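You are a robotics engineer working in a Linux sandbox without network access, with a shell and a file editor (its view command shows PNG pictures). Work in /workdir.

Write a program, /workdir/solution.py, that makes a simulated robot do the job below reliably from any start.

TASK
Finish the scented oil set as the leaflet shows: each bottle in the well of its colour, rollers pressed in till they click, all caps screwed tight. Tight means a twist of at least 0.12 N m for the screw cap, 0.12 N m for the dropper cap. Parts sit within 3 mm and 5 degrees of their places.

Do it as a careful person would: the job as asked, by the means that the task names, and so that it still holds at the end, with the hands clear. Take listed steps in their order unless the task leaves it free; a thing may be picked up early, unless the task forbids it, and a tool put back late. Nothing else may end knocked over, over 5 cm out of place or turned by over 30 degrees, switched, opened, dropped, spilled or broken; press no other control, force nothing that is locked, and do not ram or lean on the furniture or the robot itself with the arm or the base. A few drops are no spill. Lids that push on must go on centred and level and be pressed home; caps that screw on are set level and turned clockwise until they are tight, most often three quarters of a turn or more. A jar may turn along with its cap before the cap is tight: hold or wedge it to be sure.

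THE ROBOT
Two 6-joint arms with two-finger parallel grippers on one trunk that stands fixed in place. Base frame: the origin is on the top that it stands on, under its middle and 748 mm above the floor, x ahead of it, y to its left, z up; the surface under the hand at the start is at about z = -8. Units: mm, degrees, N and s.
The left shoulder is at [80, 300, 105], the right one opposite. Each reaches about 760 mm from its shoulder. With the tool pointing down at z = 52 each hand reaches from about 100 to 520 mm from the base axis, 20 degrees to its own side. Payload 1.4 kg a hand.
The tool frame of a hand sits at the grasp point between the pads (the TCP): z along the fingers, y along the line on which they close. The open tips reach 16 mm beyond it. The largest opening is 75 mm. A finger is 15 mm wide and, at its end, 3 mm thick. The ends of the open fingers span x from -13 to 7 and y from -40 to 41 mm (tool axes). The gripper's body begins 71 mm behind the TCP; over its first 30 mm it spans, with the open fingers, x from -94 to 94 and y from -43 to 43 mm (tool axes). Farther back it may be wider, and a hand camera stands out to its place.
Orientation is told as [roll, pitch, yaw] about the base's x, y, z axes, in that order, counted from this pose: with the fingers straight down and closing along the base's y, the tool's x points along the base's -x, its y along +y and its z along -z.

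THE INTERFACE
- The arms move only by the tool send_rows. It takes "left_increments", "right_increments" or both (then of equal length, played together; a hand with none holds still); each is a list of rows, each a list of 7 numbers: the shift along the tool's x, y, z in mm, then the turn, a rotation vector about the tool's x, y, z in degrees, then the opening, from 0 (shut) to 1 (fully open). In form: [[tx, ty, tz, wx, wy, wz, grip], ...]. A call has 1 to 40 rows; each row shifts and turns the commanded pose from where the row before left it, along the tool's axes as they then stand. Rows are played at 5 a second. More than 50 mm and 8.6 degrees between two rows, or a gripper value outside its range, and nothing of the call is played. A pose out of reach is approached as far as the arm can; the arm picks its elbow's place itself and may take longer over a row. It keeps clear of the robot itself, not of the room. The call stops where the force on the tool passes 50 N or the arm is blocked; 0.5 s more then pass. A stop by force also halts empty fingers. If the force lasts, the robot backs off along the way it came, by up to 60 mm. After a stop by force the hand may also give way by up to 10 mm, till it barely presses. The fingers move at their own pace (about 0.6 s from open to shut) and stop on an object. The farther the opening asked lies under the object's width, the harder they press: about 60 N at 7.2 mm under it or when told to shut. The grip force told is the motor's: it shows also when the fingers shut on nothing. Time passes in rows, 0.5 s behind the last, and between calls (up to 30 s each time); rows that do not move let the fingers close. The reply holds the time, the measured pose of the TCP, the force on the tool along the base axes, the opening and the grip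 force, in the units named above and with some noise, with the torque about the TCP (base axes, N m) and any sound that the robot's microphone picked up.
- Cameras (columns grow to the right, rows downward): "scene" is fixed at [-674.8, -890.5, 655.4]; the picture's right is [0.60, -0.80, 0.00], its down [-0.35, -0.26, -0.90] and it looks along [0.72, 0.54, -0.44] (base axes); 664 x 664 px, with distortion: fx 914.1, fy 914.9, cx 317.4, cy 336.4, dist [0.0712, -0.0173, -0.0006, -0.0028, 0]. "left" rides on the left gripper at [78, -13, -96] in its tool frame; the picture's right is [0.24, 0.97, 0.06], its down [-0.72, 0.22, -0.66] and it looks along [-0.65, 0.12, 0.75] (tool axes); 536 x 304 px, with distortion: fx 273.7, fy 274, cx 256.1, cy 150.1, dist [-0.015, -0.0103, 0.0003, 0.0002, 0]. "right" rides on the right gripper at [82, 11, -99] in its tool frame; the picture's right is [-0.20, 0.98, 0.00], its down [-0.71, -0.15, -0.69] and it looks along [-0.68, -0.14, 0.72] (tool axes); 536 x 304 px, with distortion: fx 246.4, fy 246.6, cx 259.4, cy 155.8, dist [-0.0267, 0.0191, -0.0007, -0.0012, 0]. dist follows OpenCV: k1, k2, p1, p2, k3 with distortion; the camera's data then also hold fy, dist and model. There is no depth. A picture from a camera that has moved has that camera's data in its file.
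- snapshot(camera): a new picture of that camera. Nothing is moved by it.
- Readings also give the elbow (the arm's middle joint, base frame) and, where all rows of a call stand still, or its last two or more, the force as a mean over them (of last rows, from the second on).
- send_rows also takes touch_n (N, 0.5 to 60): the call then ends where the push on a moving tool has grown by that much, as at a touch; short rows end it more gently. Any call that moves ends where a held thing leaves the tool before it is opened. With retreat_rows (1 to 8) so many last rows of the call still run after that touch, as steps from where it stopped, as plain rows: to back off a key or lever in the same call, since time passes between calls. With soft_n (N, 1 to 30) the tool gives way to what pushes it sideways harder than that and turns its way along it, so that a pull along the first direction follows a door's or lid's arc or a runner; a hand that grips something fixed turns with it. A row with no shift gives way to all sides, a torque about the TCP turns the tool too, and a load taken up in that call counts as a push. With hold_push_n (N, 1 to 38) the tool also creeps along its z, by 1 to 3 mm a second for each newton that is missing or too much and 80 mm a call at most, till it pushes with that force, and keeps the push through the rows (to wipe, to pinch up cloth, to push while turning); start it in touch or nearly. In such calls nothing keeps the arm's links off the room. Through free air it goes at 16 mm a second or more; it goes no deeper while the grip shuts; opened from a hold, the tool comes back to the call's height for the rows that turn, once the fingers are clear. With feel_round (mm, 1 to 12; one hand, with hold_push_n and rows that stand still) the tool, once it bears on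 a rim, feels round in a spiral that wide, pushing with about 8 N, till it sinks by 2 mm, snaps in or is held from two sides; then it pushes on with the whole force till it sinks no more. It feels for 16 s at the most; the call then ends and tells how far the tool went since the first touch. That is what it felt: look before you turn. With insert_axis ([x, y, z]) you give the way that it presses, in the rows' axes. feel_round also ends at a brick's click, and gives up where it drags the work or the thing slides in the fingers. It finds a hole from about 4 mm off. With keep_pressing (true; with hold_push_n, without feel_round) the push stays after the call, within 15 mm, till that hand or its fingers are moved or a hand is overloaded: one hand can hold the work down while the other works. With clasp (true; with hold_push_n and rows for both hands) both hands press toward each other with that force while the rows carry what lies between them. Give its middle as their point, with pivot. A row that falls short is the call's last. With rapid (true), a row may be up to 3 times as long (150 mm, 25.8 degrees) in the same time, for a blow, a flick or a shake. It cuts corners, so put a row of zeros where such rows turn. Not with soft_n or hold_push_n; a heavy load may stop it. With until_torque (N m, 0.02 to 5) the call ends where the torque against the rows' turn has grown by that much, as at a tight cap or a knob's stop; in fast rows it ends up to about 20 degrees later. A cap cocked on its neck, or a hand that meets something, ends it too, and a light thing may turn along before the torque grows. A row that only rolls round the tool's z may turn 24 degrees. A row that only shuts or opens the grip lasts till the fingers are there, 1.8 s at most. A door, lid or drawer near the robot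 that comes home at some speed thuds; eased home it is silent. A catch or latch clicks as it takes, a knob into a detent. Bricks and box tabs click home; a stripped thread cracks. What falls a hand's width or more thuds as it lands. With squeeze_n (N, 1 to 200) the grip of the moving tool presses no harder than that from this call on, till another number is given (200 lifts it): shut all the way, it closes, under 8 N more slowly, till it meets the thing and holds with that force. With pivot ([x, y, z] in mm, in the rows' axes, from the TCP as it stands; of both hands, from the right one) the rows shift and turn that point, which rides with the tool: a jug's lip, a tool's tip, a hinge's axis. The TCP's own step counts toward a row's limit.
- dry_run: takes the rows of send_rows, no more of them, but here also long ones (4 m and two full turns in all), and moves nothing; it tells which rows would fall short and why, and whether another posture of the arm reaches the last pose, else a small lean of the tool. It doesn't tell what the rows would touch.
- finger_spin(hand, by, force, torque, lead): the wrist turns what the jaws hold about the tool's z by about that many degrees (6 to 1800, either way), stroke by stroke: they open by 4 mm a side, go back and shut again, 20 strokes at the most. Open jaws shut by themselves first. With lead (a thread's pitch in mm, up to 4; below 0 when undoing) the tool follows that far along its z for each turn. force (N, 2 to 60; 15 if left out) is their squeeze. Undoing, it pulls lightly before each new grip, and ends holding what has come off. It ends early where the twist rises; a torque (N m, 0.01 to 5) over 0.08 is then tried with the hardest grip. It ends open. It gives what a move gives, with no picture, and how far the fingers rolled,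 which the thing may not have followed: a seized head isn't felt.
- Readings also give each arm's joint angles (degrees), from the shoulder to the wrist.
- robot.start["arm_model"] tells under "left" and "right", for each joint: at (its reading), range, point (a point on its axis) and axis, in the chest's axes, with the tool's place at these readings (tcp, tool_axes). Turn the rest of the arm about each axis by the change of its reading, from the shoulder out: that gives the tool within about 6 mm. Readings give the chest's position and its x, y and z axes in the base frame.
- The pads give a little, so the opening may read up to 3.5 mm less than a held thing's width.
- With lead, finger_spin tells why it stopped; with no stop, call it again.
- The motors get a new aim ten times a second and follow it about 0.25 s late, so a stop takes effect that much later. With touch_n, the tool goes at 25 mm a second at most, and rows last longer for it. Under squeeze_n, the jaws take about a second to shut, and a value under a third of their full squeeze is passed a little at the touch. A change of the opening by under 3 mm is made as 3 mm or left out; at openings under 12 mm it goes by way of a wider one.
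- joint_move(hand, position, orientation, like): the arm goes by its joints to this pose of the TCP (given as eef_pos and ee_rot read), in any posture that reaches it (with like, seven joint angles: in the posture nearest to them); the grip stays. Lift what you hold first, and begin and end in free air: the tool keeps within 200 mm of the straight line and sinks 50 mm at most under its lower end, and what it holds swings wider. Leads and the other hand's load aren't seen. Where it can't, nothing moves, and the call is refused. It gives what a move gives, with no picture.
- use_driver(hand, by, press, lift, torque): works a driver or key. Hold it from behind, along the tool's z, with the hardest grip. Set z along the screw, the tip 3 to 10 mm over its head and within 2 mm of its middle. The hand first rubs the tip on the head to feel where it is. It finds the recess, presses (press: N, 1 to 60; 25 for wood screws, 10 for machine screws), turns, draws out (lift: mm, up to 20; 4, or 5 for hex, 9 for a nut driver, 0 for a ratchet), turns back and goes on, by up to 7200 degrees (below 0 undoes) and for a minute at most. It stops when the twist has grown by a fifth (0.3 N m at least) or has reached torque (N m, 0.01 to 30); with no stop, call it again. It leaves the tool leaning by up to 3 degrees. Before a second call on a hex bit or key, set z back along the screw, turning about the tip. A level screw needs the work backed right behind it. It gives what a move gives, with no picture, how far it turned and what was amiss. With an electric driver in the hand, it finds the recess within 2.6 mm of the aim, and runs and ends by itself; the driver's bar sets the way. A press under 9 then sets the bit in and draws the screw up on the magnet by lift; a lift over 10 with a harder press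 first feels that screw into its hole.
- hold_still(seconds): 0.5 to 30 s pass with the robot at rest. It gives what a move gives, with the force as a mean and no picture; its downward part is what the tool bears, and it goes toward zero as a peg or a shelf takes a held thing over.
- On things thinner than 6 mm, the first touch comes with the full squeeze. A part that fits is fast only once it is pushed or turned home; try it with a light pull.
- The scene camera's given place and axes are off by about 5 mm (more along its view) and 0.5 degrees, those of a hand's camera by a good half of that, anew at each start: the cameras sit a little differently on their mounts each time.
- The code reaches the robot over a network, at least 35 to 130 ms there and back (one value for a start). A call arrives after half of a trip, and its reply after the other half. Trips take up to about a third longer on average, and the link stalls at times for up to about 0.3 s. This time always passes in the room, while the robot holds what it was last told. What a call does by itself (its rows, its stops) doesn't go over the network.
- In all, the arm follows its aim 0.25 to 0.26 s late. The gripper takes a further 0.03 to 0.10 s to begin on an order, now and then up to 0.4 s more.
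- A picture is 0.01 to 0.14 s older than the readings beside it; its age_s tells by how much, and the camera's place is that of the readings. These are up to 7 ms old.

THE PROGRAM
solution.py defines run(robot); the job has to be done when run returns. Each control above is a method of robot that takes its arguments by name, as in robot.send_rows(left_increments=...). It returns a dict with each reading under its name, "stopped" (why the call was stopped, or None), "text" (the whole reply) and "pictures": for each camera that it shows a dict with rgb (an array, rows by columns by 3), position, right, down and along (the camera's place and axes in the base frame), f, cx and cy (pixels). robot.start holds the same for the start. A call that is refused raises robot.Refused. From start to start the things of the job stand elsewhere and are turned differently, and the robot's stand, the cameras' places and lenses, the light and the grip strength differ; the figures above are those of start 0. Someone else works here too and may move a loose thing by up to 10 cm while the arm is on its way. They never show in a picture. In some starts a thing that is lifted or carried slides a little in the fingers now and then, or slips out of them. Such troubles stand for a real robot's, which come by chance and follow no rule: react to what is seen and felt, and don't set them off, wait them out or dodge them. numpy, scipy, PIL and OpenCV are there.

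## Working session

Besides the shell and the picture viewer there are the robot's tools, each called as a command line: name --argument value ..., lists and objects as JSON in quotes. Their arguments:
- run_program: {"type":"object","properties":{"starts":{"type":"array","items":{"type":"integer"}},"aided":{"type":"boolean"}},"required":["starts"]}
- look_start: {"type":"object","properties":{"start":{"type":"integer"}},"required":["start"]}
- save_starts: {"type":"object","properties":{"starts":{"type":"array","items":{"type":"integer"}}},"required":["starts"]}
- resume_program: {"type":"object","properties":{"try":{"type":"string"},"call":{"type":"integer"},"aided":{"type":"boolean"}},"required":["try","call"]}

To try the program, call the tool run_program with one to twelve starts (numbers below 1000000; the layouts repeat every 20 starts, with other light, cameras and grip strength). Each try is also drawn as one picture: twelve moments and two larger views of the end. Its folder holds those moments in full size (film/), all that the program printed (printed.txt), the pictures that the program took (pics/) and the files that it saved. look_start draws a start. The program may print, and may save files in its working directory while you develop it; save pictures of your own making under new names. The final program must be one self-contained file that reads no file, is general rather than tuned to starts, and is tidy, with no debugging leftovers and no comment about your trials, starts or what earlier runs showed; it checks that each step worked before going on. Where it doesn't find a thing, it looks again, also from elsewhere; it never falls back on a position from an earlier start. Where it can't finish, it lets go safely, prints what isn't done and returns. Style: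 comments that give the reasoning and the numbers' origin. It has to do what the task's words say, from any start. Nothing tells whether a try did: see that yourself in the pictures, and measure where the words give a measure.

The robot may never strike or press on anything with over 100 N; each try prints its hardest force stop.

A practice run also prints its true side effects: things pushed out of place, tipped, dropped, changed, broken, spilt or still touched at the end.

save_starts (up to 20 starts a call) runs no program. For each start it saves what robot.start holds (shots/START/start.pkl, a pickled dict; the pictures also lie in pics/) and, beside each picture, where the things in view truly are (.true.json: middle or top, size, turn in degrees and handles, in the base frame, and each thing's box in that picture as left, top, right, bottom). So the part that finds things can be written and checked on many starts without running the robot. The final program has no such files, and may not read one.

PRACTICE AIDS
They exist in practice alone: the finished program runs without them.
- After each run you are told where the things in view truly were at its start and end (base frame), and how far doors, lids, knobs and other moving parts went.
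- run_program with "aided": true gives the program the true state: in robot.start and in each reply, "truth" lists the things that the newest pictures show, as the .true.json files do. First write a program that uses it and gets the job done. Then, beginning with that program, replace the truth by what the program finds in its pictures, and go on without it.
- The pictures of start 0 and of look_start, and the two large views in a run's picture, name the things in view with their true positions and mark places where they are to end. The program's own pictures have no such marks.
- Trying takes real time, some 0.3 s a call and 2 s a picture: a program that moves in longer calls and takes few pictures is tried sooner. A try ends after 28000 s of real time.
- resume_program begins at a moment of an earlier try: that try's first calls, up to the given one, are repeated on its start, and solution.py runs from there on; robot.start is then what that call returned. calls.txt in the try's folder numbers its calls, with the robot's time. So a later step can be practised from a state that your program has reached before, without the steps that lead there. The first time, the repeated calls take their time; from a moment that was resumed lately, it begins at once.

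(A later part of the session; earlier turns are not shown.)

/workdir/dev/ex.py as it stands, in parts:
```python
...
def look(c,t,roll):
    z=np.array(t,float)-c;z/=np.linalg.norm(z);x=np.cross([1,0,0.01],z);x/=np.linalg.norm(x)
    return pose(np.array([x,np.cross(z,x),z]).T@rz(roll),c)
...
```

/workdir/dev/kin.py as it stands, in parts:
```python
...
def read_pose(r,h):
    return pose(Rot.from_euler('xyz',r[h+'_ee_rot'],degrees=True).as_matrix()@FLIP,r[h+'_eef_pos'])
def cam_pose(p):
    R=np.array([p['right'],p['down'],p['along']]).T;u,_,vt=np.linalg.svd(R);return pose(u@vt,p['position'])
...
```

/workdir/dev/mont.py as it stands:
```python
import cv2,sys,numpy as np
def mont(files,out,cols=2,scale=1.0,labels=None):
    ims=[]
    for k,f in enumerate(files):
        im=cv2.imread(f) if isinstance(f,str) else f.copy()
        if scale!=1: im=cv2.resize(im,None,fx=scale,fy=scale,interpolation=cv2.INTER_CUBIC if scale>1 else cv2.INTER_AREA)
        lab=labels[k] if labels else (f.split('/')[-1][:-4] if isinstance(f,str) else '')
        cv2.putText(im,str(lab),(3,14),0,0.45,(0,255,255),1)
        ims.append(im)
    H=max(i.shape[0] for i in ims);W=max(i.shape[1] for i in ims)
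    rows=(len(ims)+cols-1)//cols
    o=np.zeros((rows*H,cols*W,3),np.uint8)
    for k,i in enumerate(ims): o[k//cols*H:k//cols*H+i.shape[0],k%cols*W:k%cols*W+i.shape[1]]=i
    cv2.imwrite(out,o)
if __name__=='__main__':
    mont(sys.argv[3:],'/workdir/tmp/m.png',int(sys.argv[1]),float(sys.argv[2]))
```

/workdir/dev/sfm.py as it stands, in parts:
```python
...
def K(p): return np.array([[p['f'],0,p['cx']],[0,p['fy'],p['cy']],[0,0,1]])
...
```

run_program --starts '[10]' --aided true

```text
start 10: the program ran to its end; ended at 62 s after 33 calls; force stops 0; side effects: none; picture: runs/008_start10/film.png
truly, at the start (base frame, mm): lavender oil bottle middle [255.0, 235.0, 27.0], turned 10.0 degrees; rose oil bottle middle [319.0, 339.0, 27.0], turned 52.0 degrees; mint oil bottle middle [399.0, 252.0, 27.0], turned 139.0 degrees; marigold oil bottle middle [455.0, 400.0, 28.0], turned -13.0 degrees; roller insert middle [247.0, -318.0, 1.0], turned 64.0 degrees; screw cap middle [282.0, -129.0, 5.0], turned -19.0 degrees; roller insert middle [273.0, -78.0, 1.0], turned -137.0 degrees; screw cap middle [206.0, 87.0, 5.0], turned -159.0 degrees; roller insert middle [224.0, -81.0, 1.0], turned 156.0 degrees; screw cap middle [453.0, -19.0, 5.0], turned -117.0 degrees; dropper cap middle [427.0, -319.0, 6.0], turned -45.0 degrees; leaflet middle [618.0, 139.0, 131.0], turned -86.0 degrees; lavender jar middle [618.0, -433.0, 57.0], turned -55.0 degrees; mint jar middle [703.0, -341.0, 68.0], turned -145.0 degrees; camomile jar middle [672.0, 576.0, 68.0], turned -111.0 degrees
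truly, at the end (base frame, mm): lavender oil bottle middle [255.0, 235.0, 27.0], turned 10.0 degrees; rose oil bottle middle [319.0, 339.0, 27.0], turned 52.0 degrees; mint oil bottle middle [399.0, 252.0, 27.0], turned 139.0 degrees; marigold oil bottle middle [455.0, 400.0, 28.0], turned -13.0 degrees; roller insert middle [247.0, -318.0, 1.0], turned 64.0 degrees; screw cap middle [282.0, -129.0, 5.0], turned -19.0 degrees; roller insert middle [273.0, -78.0, 1.0], turned -137.0 degrees; screw cap middle [206.0, 87.0, 5.0], turned -159.0 degrees; roller insert middle [224.0, -81.0, 1.0], turned 156.0 degrees; screw cap middle [453.0, -19.0, 5.0], turned -117.0 degrees; dropper cap middle [427.0, -319.0, 6.0], turned -45.0 degrees; leaflet middle [618.0, 139.0, 131.0], turned -86.0 degrees; lavender jar middle [618.0, -433.0, 57.0], turned -55.0 degrees; mint jar middle [703.0, -341.0, 68.0], turned -145.0 degrees; camomile jar middle [672.0, 576.0, 68.0], turned -111.0 degrees
```

```bash
cd /workdir; cat $(ls -d runs/*_start10 | tail -1)/out.txt
```

```text
above 3.1 [333.6, -419.0, 30.1] [0.1, 0.3, -0.4] F [2.7, -0.3, 0.6] [0.06, 0.0, -0.08] 
down3 3.9 [334.5, -420.0, 23.0] [-0.2, -0.5, -0.3] F [-0.3, 0.6, 1.6] [0.03, 0.03, -0.05] 
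down3 4.7 [332.7, -419.3, 19.1] [-0.2, -0.3, -0.3] F [-0.4, -0.5, 1.5] [-0.01, 0.01, 0.02] 
down3 5.4 [333.2, -420.0, 15.6] [-0.2, -0.3, -0.3] F [2.3, -0.7, 1.2] [0.08, 0.04, -0.05] 
down3 6.2 [332.2, -419.6, 13.0] [-0.2, -0.3, -0.3] F [0.6, 0.4, 1.5] [0.03, 0.05, -0.03] 
down3 7.0 [332.8, -420.1, 10.7] [-0.2, -0.4, -0.3] F [-1.8, 0.5, 1.6] [0.02, 0.02, -0.02] 
down3 7.7 [333.0, -419.8, 10.5] [-0.2, -0.4, -0.3] F [0.9, -0.3, 3.9] [-0.06, -0.03, 0.0] 
down3 8.5 [332.9, -420.1, 10.4] [-0.2, -0.4, -0.3] F [2.8, 1.0, 8.0] [-0.04, 0.03, 0.01] 
down3 9.2 [332.9, -420.0, 10.3] [-0.2, -0.4, -0.3] F [1.1, 0.7, 9.2] [-0.07, -0.06, -0.04] 
down3 10.0 [333.1, -419.7, 10.2] [-0.2, -0.4, -0.2] F [0.3, 0.0, 9.9] [-0.04, -0.03, 0.01] 
up 11.0 [326.9, -417.9, 21.7] [0.5, 1.5, -0.3] F [-0.2, 1.0, -1.5] [0.03, -0.03, -0.02] 
touch4 14.4 [332.4, -419.3, 10.8] [-0.3, -0.5, -0.2] F [-1.3, 1.1, 0.4] [0.01, 0.01, 0.0] {'stopped': "stopped in row 14 (right hand): the force on the tool changed by as much as was asked; the commanded pose now lies on the row's line, as far along as the tool got", 'stopped in row 14 (right hand)': "the force on the tool changed by as much as was asked; the commanded pose now lies on the row's line, as far along as the tool got"}
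zero 15.4 [332.5, -419.5, 10.8] [-0.3, -0.6, -0.2] F [1.5, 0.9, 1.0] [-0.05, 0.03, 0.04] 
up10 16.2 [326.4, -417.2, 14.1] [0.3, 1.0, -0.2] F [0.4, -0.1, -3.1] [0.01, -0.07, 0.04] 
touch2 17.5 [327.1, -417.0, 13.9] [0.3, 0.9, -0.2] F [0.0, -0.4, -0.1] [0.0, -0.01, -0.01] {'stopped': "stopped in row 4 (right hand): the force on the tool changed by as much as was asked; the commanded pose now lies on the row's line, as far along as the tool got", 'stopped in row 4 (right hand)': "the force on the tool changed by as much as was asked; the commanded pose now lies on the row's line, as far along as the tool got"}
push10 20.1 [329.9, -418.1, 10.0] [0.0, 0.1, -0.1] F [2.7, -0.6, 10.7] [-0.08, 0.02, 0.0] 
push35 23.6 [326.8, -417.6, 4.5] [-0.3, 0.4, -0.3] F [2.3, 1.5, 35.1] [0.09, 0.09, 0.04] 
zero 24.6 [326.8, -417.6, 4.5] [-0.3, 0.4, -0.3] F [0.7, 2.6, 34.1] [0.14, 0.16, 0.01] 
up10 25.4 [327.4, -417.9, 7.3] [-0.5, -0.1, -0.3] F [0.4, 1.8, 29.6] [0.15, 0.07, 0.04] 
up10 26.1 [329.5, -418.4, 9.1] [-0.7, -0.5, -0.2] F [0.9, 1.1, 24.4] [0.16, 0.15, 0.04] 
push3 29.7 [329.5, -418.1, 10.4] [-0.7, -0.5, -0.2] F [-1.8, 0.4, 5.4] [0.04, 0.0, -0.01] 
feel 46.9 [329.7, -417.1, 10.3] [-1.2, -0.8, -0.6] F [1.8, -1.4, 10.6] [0.12, 0.01, 0.04] {'the right tool went since the first touch': [-0.2, 0.1, 0.1]}
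up10 47.6 [329.3, -416.7, 10.8] [-1.2, -0.7, -0.4] F [0.6, -1.2, 3.8] [0.02, 0.05, -0.05] 
up10 48.4 [319.8, -412.1, 12.8] [0.0, 1.6, -0.4] F [-1.2, -0.5, -1.6] [-0.04, -0.01, 0.0] 
roll 49.8 [321.8, -409.5, 16.2] [-0.3, 1.0, -19.7] F [-1.7, 0.6, -0.2] [0.0, 0.0, 0.06] 
roll 51.1 [323.8, -410.5, 16.4] [-0.5, 0.7, -39.3] F [-1.1, -0.5, 0.0] [0.0, 0.01, 0.03] 
roll 52.5 [324.1, -410.8, 14.4] [-0.9, 1.0, -59.4] F [1.4, -0.5, 0.0] [0.0, 0.02, 0.05] 
roll 54.7 [322.0, -411.0, 17.1] [-0.5, 0.7, -40.8] F [-2.1, 1.6, -1.3] [0.01, 0.0, -0.03] 
roll 56.0 [321.8, -410.3, 16.3] [-0.2, 0.9, -20.8] F [-1.9, 0.9, 1.0] [0.0, 0.01, -0.06] 
roll 57.4 [324.7, -412.6, 16.4] [0.0, 0.7, -0.7] F [1.6, -0.6, 0.4] [0.0, 0.02, -0.01] 
soft 59.0 [324.7, -412.5, 16.4] [0.1, 0.7, -0.8] F [0.0, 0.1, 1.2] [0.0, 0.05, -0.01] 
spin 61.6 [324.2, -412.3, 16.0] [0.1, 0.8, -0.8] F [0.3, -0.1, -1.1] [-0.02, -0.01, -0.03] {'stopped': 'the jaws are shut, and hold nothing'}
```

```bash
cd /workdir; mkdir -p build; cat > src/a_head.py <<'E'
"""Finish the scented oil set: bottles into their wells, rollers in, caps and dropper on."""
import itertools

import cv2
import numpy as np
from scipy import ndimage
from scipy.spatial.transform import Rotation

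# ----------------------------------------------------------------------------------------
# Geometry. Units are mm, degrees and N. Poses are 4 x 4 matrices, single or stacked.
# ----------------------------------------------------------------------------------------
X, Y, Z = np.eye(3)
RAD = np.pi / 180
inv = np.linalg.inv


def norm(v):
    return np.linalg.norm(v, axis=-1)


def unit(v):
    return v / np.maximum(norm(v), 1e-9)[..., None]


def shift(x=0.0, y=0.0, z=0.0):
    step = np.stack(np.broadcast_arrays(x, y, z), -1)
    pose = np.tile(np.eye(4), step.shape[:-1] + (1, 1))
    pose[..., :3, 3] = step
    return pose


def turn(axis, angle):
    """A turn about the axis "x", "y" or "z"."""
    i, j = {"x": (1, 2), "y": (2, 0), "z": (0, 1)}[axis]
    angle = np.asarray(angle, float) * RAD
    pose = np.tile(np.eye(4), angle.shape + (1, 1))
    pose[..., i, i] = pose[..., j, j] = np.cos(angle)
    pose[..., j, i] = np.sin(angle)
    pose[..., i, j] = -np.sin(angle)
    return pose


def nudge(six):
    """The pose given by a shift and a rotation vector."""
    six = np.asarray(six, float)
    pose = shift(six[..., 0], six[..., 1], six[..., 2])
    pose[..., :3, :3] = Rotation.from_rotvec(six[..., 3:] * RAD).as_matrix()
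    return pose


def as_six(pose):
    rotation = Rotation.from_matrix(pose[..., :3, :3]).as_rotvec() / RAD
    return np.concatenate([pose[..., :3, 3], rotation], -1)


def apply(pose, points):
    """One point (3) or many (n x 3), carried by each of the poses."""
    points = np.asarray(points, float)
    if points.ndim == 1:
        return pose[..., :3, :3] @ points + pose[..., :3, 3]
    return points @ np.swapaxes(pose[..., :3, :3], -1, -2) + pose[..., None, :3, 3]


def heading(v):
    return np.arctan2(v[..., 1], v[..., 0]) / RAD


def angle_between(a, b):
    return np.arccos(np.clip(np.sum(unit(a) * unit(b), -1), -1, 1)) / RAD


def grid(*axes):
    """All combinations of the axes' values, as one flat array for each axis."""
    return [a.ravel() for a in np.meshgrid(*axes, indexing="ij")]


class Setback(Exception):
    """A step didn't work out. It can be tried again after a new look."""


E
cat > src/b_arm.py <<'E'
# ----------------------------------------------------------------------------------------
# The arms. Link lengths are those of robot.start["arm_model"]; both arms are described
# with the right arm's signs for the six joints that move.
# ----------------------------------------------------------------------------------------
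SIDE = {"left": 1, "right": -1}
UPPER_ARM, FOREARM, WRIST_DROP, WRIST_TO_TCP = 264.0, (245.0, 60.0), 74.0, (-44.0, 0.0, -166.3)
JOINT_LOW = np.array([-148, -60, 20, -88, 8, -118.0])  # less the folded and stretched ends
JOINT_HIGH = np.array([148, 118, 165, 88, 172, 118.0])
DOWN = turn("y", 180)  # the tool's axes at roll = pitch = yaw = 0
STIFFNESS = np.array([80, 80, 80, 10, 10, 10]) * RAD  # N m a degree, measured by pressing
FRICTION = np.array([0.35, 0.75, 0.65, 0.5, 0.5, 0.5])  # degrees that a joint trails its aim


def shoulder(hand):
    return np.array([60.0, 300.0 * SIDE[hand], 105.0])


def links(hand, q):
    """The frames of turret, upper arm, forearm, wrist, hand and tool."""
    q = np.moveaxis(np.asarray(q, float), -1, 0)
    steps = [shift(*shoulder(hand)) @ turn("z", q[0]),
             shift(20) @ turn("y", q[1]),
             shift(z=UPPER_ARM) @ turn("y", q[2] - 90),
             shift(FOREARM[0], 0, FOREARM[1]) @ turn("y", q[3] - 90),
             shift(z=-WRIST_DROP) @ turn("x", 90 - q[4]),
             turn("z", -q[5]) @ shift(*WRIST_TO_TCP) @ DOWN]
    return list(itertools.accumulate(steps, np.matmul))


def joints_for(hand, tool):
    """The joint angles that give a tool pose, elbow up; NaN where it is too far."""
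    axes = tool[..., :3, :3] @ DOWN[:3, :3]
    wrist = tool[..., :3, 3] - axes @ WRIST_TO_TCP - shoulder(hand)
    swing = heading(wrist)
    axes = turn("z", -swing)[..., :3, :3] @ axes
    pitch = np.arctan2(axes[..., 0, 2], axes[..., 2, 2])
    lean = np.arcsin(np.clip(axes[..., 1, 2], -1, 1))
    roll = np.arctan2(-axes[..., 1, 0], axes[..., 1, 1])
    out = norm(wrist[..., :2]) - 20 + WRIST_DROP * np.sin(pitch)
    up = wrist[..., 2] + WRIST_DROP * np.cos(pitch)
    forearm = np.hypot(*FOREARM)
    cosine = (out ** 2 + up ** 2 - UPPER_ARM ** 2 - forearm ** 2) / (2 * UPPER_ARM * forearm)
    bend = np.arccos(np.where(np.abs(cosine) < 1, cosine, np.nan))
    lift = np.arctan2(out, up) - np.arctan2(forearm * np.sin(bend), UPPER_ARM + forearm * cosine)
    elbow = bend + np.arctan2(FOREARM[1], FOREARM[0])
    angles = [swing * RAD, lift, elbow, pitch - lift - elbow + np.pi, lean + np.pi / 2, roll]
    return np.stack(angles, -1) / RAD


def joint_room(q):
    """Degrees left to the nearest joint limit."""
    return np.nan_to_num(np.minimum(q - JOINT_LOW, JOINT_HIGH - q).min(-1), nan=-99.0)


def joint_axes(frames):
    """A point on each joint's axis, and the axis."""
    along = (Z, Y, Y, Y, -X, Z)
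    axes = np.stack([f[..., :3, :3] @ a for f, a in zip(frames, along)], -2)
    return np.stack([f[..., :3, 3] for f in frames[:5] + frames[4:5]], -2), axes


def levers(hand, q, point):
    """How a point on the tool moves, in mm for each radian of each joint (6 x 3)."""
    frames = links(hand, q)
    origins, axes = joint_axes(frames)
    return np.cross(axes, apply(frames[-1], point) - origins)


def weight_torques(hand, q):
    """Roughly what the arm's weight puts on each joint, in N m. Only the pattern counts:
    how far a joint yields to it is estimated from the pictures."""
    frames = links(hand, q)
    origins, axes = joint_axes(frames)
    torques = np.zeros(np.shape(q))
    masses = [(1.47, (0, 0, 132)), (0.98, (122, 0, 54)), (0.47, (55, 0, -60)),
              (0.4, (0, 0, -37)), (0.7, (-44, 0, -86))]
    for link, (kg, centre) in enumerate(masses, 1):
        arm = (apply(frames[link], centre)[..., None, :] - origins) / 1000
        torques[..., :link + 1] += np.sum(axes * np.cross(arm, -9.81 * kg * Z), -1)[..., :link + 1]
    return torques


class Arm:
    """Drives one arm by its joint angles, as the motors read them.

    Each joint sticks until its aim is some tenths of a degree away, which makes several
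    millimetres at the fingers. So the aim is kept ahead of each joint, in the direction
    in which that joint is to go, by a lead that is learnt from the readings.
    """

    def __init__(self, robot, hand):
        self.robot, self.hand = robot, hand
        self.take_reading(robot.start)
        self.aim = self.q.copy()
        self.opening = self.width
        self.way = np.zeros(6)  # +1 or -1: how each joint moved last
        self.lead = {1: FRICTION.copy(), -1: -FRICTION}
        self.moves = 0
        self.sounds = []

    def take_reading(self, reply):
        self.reply = reply
        tool = shift(*reply[f"{self.hand}_eef_pos"])
        tool[:3, :3] = Rotation.from_euler("xyz", reply[f"{self.hand}_ee_rot"], True).as_matrix()
        self.q = joints_for(self.hand, tool @ DOWN)
        self.width = reply[f"{self.hand}_grip_width"]
        self.squeeze = reply[f"{self.hand}_grasp_force"]
        self.force = np.array(reply[f"{self.hand}_force"])
        self.moment = np.array(reply[f"{self.hand}_moment"])

    def note(self, reply):
        before = self.q
        self.take_reading(reply)
        self.way = np.where(np.abs(self.q - before) > 0.12, np.sign(self.q - before), self.way)
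        self.moves += 1
        self.sounds += [line for line in reply["text"].splitlines() if "sound" in line]

    def jump(self, q):
        """Set the aim outright. Rows only add to it, so this is how it becomes known."""
        tool = links(self.hand, q)[-1] @ DOWN
        angles = Rotation.from_matrix(tool[:3, :3]).as_euler("xyz", degrees=True)
        self.note(self.robot.joint_move(
            hand=self.hand, position=tool[:3, 3].tolist(), orientation=angles.tolist(),
            like=self.reply[f"{self.hand}_joint angles"]))
        self.aim = np.array(q, float)

    def send(self, aims, **options):
        """Play aims for the joints as rows, cut up to stay under 50 mm and 8.6 degrees."""
        path = [self.aim]
        for aim in np.clip(aims, JOINT_LOW - [0, 20, 4, 0, 4, 0], JOINT_HIGH):
            begin = path[-1]
            tools = links(self.hand, np.linspace(begin, aim, 9))[-1]
            steps = as_six(inv(tools[:-1]) @ tools[1:])
            count = int(8 * max(norm(steps[:, :3]).max() / 42, norm(steps[:, 3:]).max() / 7.8)) + 1
            path += list(np.linspace(begin, aim, count + 1)[1:])
        tools = links(self.hand, np.array(path))[-1]
        rows = [[*step, min(self.opening / 75, 1.0)]
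                for step in as_six(inv(tools[:-1]) @ tools[1:]).tolist()]
        for first in range(0, len(rows), 40):
            chunk = rows[first:first + 40]
            self.note(self.robot.send_rows(**{f"{self.hand}_increments": chunk}, **options))
            self.aim = path[first + len(chunk)]
            if self.reply["stopped"]:
                reason = self.reply["stopped"]
                self.aim = self.q.copy()
                raise Setback(f"the {self.hand} arm was stopped: {reason}")

    def leads(self, way):
        return np.where(way > 0, self.lead[1], self.lead[-1])

    def follow(self, path, learn=False):
        """Go through a list of joint angles, one row for each."""
        start, last = self.q, self.q
        lead = np.clip(self.aim - self.q, self.lead[-1] - 0.3, self.lead[1] + 0.3)
        way, aims = np.zeros(6), []
        for q in path:
            going = np.abs(q - last) > 0.02
            way = np.where(going, np.sign(q - last), way)
            lead = np.where(going, self.leads(way), lead)
            aims.append(q + lead)
            last = np.where(going, q, last)
        self.send(aims)
        if learn:
            seen = self.aim - self.q
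            moved = (self.q - start) * way > 0.06
            for sign in (1, -1):
                weight = (way == sign) * np.where(moved, 0.7, 1.0)
                self.lead[sign] = self.lead[sign] + weight * np.clip(seen - self.lead[sign], -1, 1)

    def grip(self, opening, **options):
        self.opening = float(opening)
        self.send([self.aim], **options)


E
cat > build.sh <<'E'
#!/bin/sh
cd /workdir; cat src/*.py > build/core.py
E
chmod +x build.sh; ./build.sh
cat > solution.py <<'E'
import sys;sys.path.insert(0,'/workdir/build')
from core import *
import pickle
def run(robot):
    h='right';a=Arm(robot,h);rng=np.random.default_rng(0);log=[]
    a.jump([0,0,115,60,90,0])
    for k in range(7):
        while True:
            T=shift(rng.uniform(200,360),rng.uniform(-300,-50),rng.uniform(130,150))@turn('z',rng.uniform(0,360))@turn('y',-rng.uniform(0,40))@DOWN
            q=joints_for(h,T)
            if joint_room(q)>5: break
        a.follow([q]);log.append((k,'big',a.aim,a.q,a.reply[h+'_joint angles']))
        for d,st in ((1,0.2),(-1,0.1 if k%2 else 0.3)):
            for i in range(int(2.6/st) if d<0 else 10):
                a.send([a.aim+d*st]);log.append((k,d,a.aim,a.q,a.reply[h+'_joint angles']))
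    pickle.dump(log,open('log.pkl','wb'))
E
```

```text
(no output)
```

run_program --starts '[30,16]' --aided true

```text
start 30: the program ran to its end; ended at 159 s after 188 calls; force stops 0; side effects: none; picture: runs/009_start30/film.png
truly, at the start (base frame, mm): lavender oil bottle middle [255.0, 235.0, 27.0], turned 10.0 degrees; rose oil bottle middle [319.0, 339.0, 27.0], turned 52.0 degrees; mint oil bottle middle [399.0, 252.0, 27.0], turned 139.0 degrees; marigold oil bottle middle [455.0, 400.0, 28.0], turned -13.0 degrees; roller insert middle [247.0, -318.0, 1.0], turned 64.0 degrees; screw cap middle [282.0, -129.0, 5.0], turned -19.0 degrees; roller insert middle [273.0, -78.0, 1.0], turned -137.0 degrees; screw cap middle [206.0, 87.0, 5.0], turned -159.0 degrees; roller insert middle [224.0, -81.0, 1.0], turned 156.0 degrees; screw cap middle [453.0, -19.0, 5.0], turned -117.0 degrees; dropper cap middle [427.0, -319.0, 6.0], turned -45.0 degrees; leaflet middle [618.0, 139.0, 131.0], turned -86.0 degrees; lavender jar middle [618.0, -433.0, 57.0], turned -55.0 degrees; mint jar middle [703.0, -341.0, 68.0], turned -145.0 degrees; camomile jar middle [672.0, 576.0, 68.0], turned -111.0 degrees
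truly, at the end (base frame, mm): lavender oil bottle middle [255.0, 235.0, 27.0], turned 10.0 degrees; rose oil bottle middle [319.0, 339.0, 27.0], turned 52.0 degrees; mint oil bottle middle [399.0, 252.0, 27.0], turned 139.0 degrees; marigold oil bottle middle [455.0, 400.0, 28.0], turned -13.0 degrees; roller insert middle [247.0, -318.0, 1.0], turned 64.0 degrees; screw cap middle [282.0, -129.0, 5.0], turned -19.0 degrees; roller insert middle [273.0, -78.0, 1.0], turned -137.0 degrees; screw cap middle [206.0, 87.0, 5.0], turned -159.0 degrees; roller insert middle [224.0, -81.0, 1.0], turned 156.0 degrees; screw cap middle [453.0, -19.0, 5.0], turned -117.0 degrees; dropper cap middle [427.0, -319.0, 6.0], turned -45.0 degrees; leaflet middle [618.0, 139.0, 131.0], turned -86.0 degrees; camomile jar middle [672.0, 576.0, 68.0], turned -111.0 degrees

start 16: the program ran to its end; ended at 162 s after 188 calls; force stops 0; side effects: none; picture: runs/009_start16/film.png
truly, at the start (base frame, mm): lavender oil bottle middle [444.0, 139.0, 28.0], turned -35.0 degrees; rose oil bottle middle [359.0, 188.0, 28.0], turned 125.0 degrees; mint oil bottle middle [224.0, 187.0, 28.0], turned 140.0 degrees; marigold oil bottle middle [287.0, 456.0, 30.0], turned 176.0 degrees; roller insert middle [184.0, -178.0, 3.0], turned -177.0 degrees; screw cap middle [248.0, 13.0, 7.0], turned 164.0 degrees; roller insert middle [270.0, -130.0, 3.0], turned -95.0 degrees; screw cap middle [482.0, -59.0, 7.0], turned 17.0 degrees; roller insert middle [220.0, -46.0, 3.0], turned 179.0 degrees; screw cap middle [442.0, -14.0, 7.0], turned -83.0 degrees; dropper cap middle [162.0, -258.0, 8.0], turned 58.0 degrees; mint jar middle [675.0, -242.0, 65.0],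 turned -36.0 degrees; leaflet middle [620.0, 102.0, 129.0], turned -88.0 degrees; lavender jar middle [754.0, -435.0, 64.0], turned -59.0 degrees; camomile jar middle [585.0, 643.0, 65.0], turned -59.0 degrees
truly, at the end (base frame, mm): lavender oil bottle middle [444.0, 139.0, 28.0], turned -35.0 degrees; rose oil bottle middle [359.0, 188.0, 28.0], turned 125.0 degrees; mint oil bottle middle [224.0, 187.0, 28.0], turned 140.0 degrees; marigold oil bottle middle [287.0, 456.0, 30.0], turned 176.0 degrees; roller insert middle [184.0, -178.0, 3.0], turned -177.0 degrees; screw cap middle [248.0, 13.0, 7.0], turned 164.0 degrees; roller insert middle [270.0, -130.0, 3.0], turned -95.0 degrees; screw cap middle [482.0, -59.0, 7.0], turned 17.0 degrees; roller insert middle [220.0, -46.0, 3.0], turned 179.0 degrees; screw cap middle [442.0, -14.0, 7.0], turned -83.0 degrees; dropper cap middle [162.0, -258.0, 8.0], turned 58.0 degrees; leaflet middle [620.0, 102.0, 129.0], turned -88.0 degrees; camomile jar middle [585.0, 643.0, 65.0], turned -59.0 degrees
```

```bash
cd /workdir; python3 -c "import matplotlib; print(matplotlib.__version__)"; cat > tmp/p.py <<'E'
import sys;sys.path.insert(0,'build')
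from core import *
import pickle,glob
im=np.full((6*130,1500,3),255,np.uint8)
for n,s in enumerate((30,16)):
    L=pickle.load(open(sorted(glob.glob(f'runs/*_start{s}/log.pkl'))[-1],'rb'))
    off=np.array([l[2]-l[3] for l in L])
    for j in range(6):
        y0=65+130*j
        for v in (-1,0,1): cv2.line(im,(0,y0-40*v),(1500,y0-40*v),(220,220,220) if v else (150,150,150))
        pts=np.c_[n*750+np.arange(len(L))*3.5,y0-40*off[:,j]].astype(np.int32)
        cv2.polylines(im,[pts],False,(200,0,0))
        for p,l in zip(pts,L): cv2.circle(im,tuple(map(int,p)),3 if l[1]=='big' else 1,(0,0,255),-1)
cv2.imwrite('tmp/m.png',im)
E
python3 tmp/p.py
```

```text
Traceback (most recent call last):
  File "<string>", line 1, in <module>
    import matplotlib; print(matplotlib.__version__)
    ^^^^^^^^^^^^^^^^^
ModuleNotFoundError: No module named 'matplotlib'
```

View /workdir/tmp/m.png

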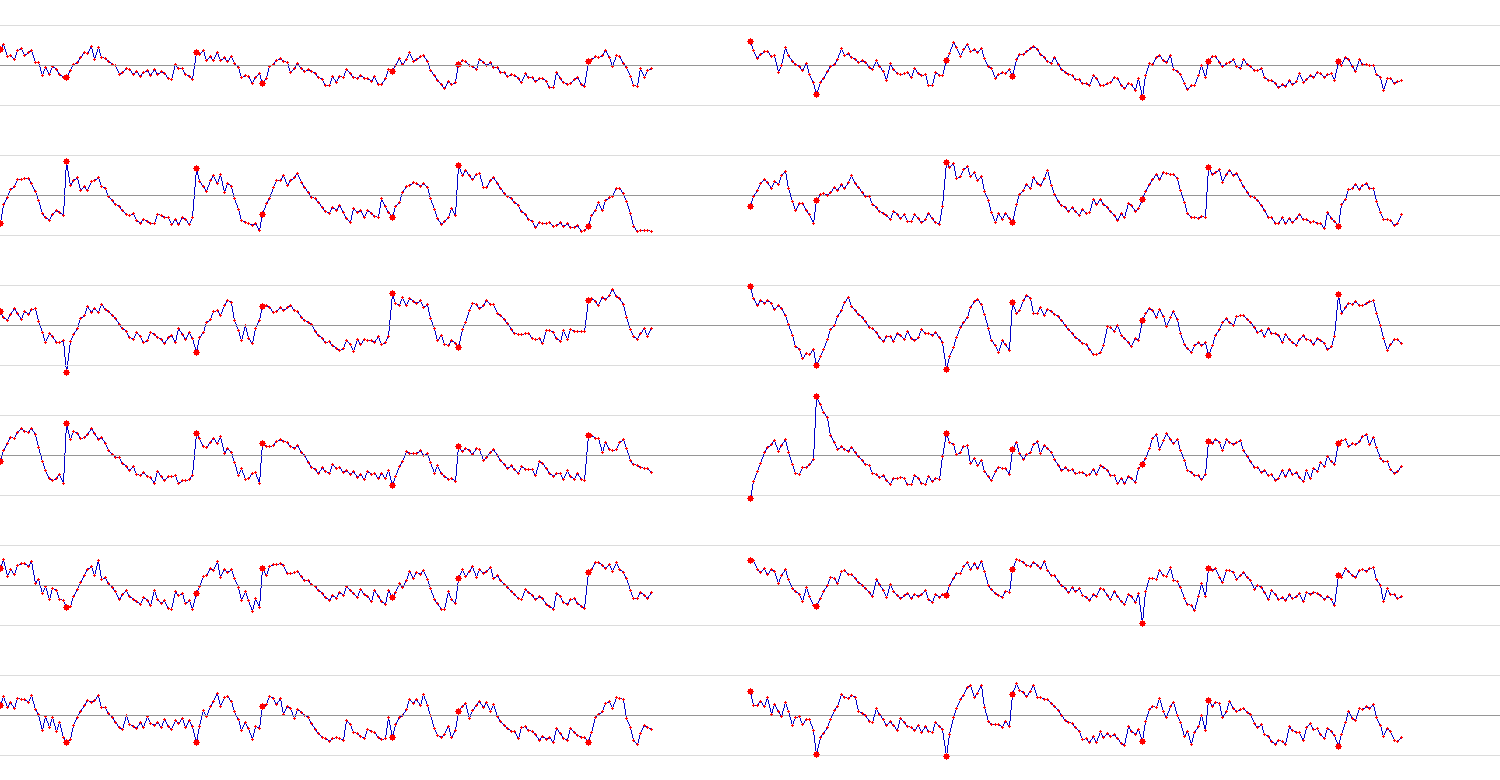

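```bash
cd /workdir; cat > tmp/fing.py <<'E'
import sys;sys.path.insert(0,'dev')
from sfm import *
from mont import mont
def proj(p,C,P):
    c=(P-C[:3,3])@C[:3,:3]
    return cv2.projectPoints(c.reshape(-1,1,3),np.zeros(3),np.zeros(3),K(p),np.array(p['dist']))[0].reshape(*P.shape[:-1],2).astype(np.float32)
S=5
def rect(p,C,kind,off):
    a,z=np.meshgrid(np.arange(-50,50,1/S),np.arange(-70,25,1/S))
    P=np.stack([a*0+7,a+off,z],-1) if kind=='x' else np.stack([a-30,a*0+off,z],-1)
    uv=proj(p,C,P);return cv2.remap(p['rgb'][:,:,::-1],uv[...,0],uv[...,1],cv2.INTER_CUBIC)
def deco(im,x0):
    im=(255*np.clip(im/200,0,1)**0.6).astype(np.uint8)
    for x in range(-50,51,10):
        for y in range(-70,21,10): cv2.circle(im,(int((x+50)*S),int((y+70)*S)),2 if x==x0 and y==0 else 0,(0,0,255),2 if x==x0 or y==0 else 1)
    return im
A={k:[] for k in range(4)}
for s in range(0,40,2):
    d=pickle.load(open(f'shots/{s}/start.pkl','rb'))
    for h in SIDE:
        p=d['pictures'][h];C=np.linalg.inv(read_pose(d,h))@cam_pose(p)
        if h=='left': A[0].append(rect(p,C,'y',37.5));A[2].append(rect(p,C,'x',-37.5))
        else: A[1].append(rect(p,C,'y',-37.5));A[3].append(rect(p,C,'x',37.5))
ims=[deco(np.median(A[k],0),30 if k<2 else 0) for k in range(4)]
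L=pickle.load(open('runs/004_start9/log.pkl','rb'))
for l in (L[7],L[6]):
    ims.append(deco(rect(l['pic'],np.linalg.inv(read_pose(l['read'],l['h']))@cam_pose(l['pic']),'x',0),0))
mont(ims,'tmp/m.png',3)
E
python3 tmp/fing.py
```

```text
(no output)
```

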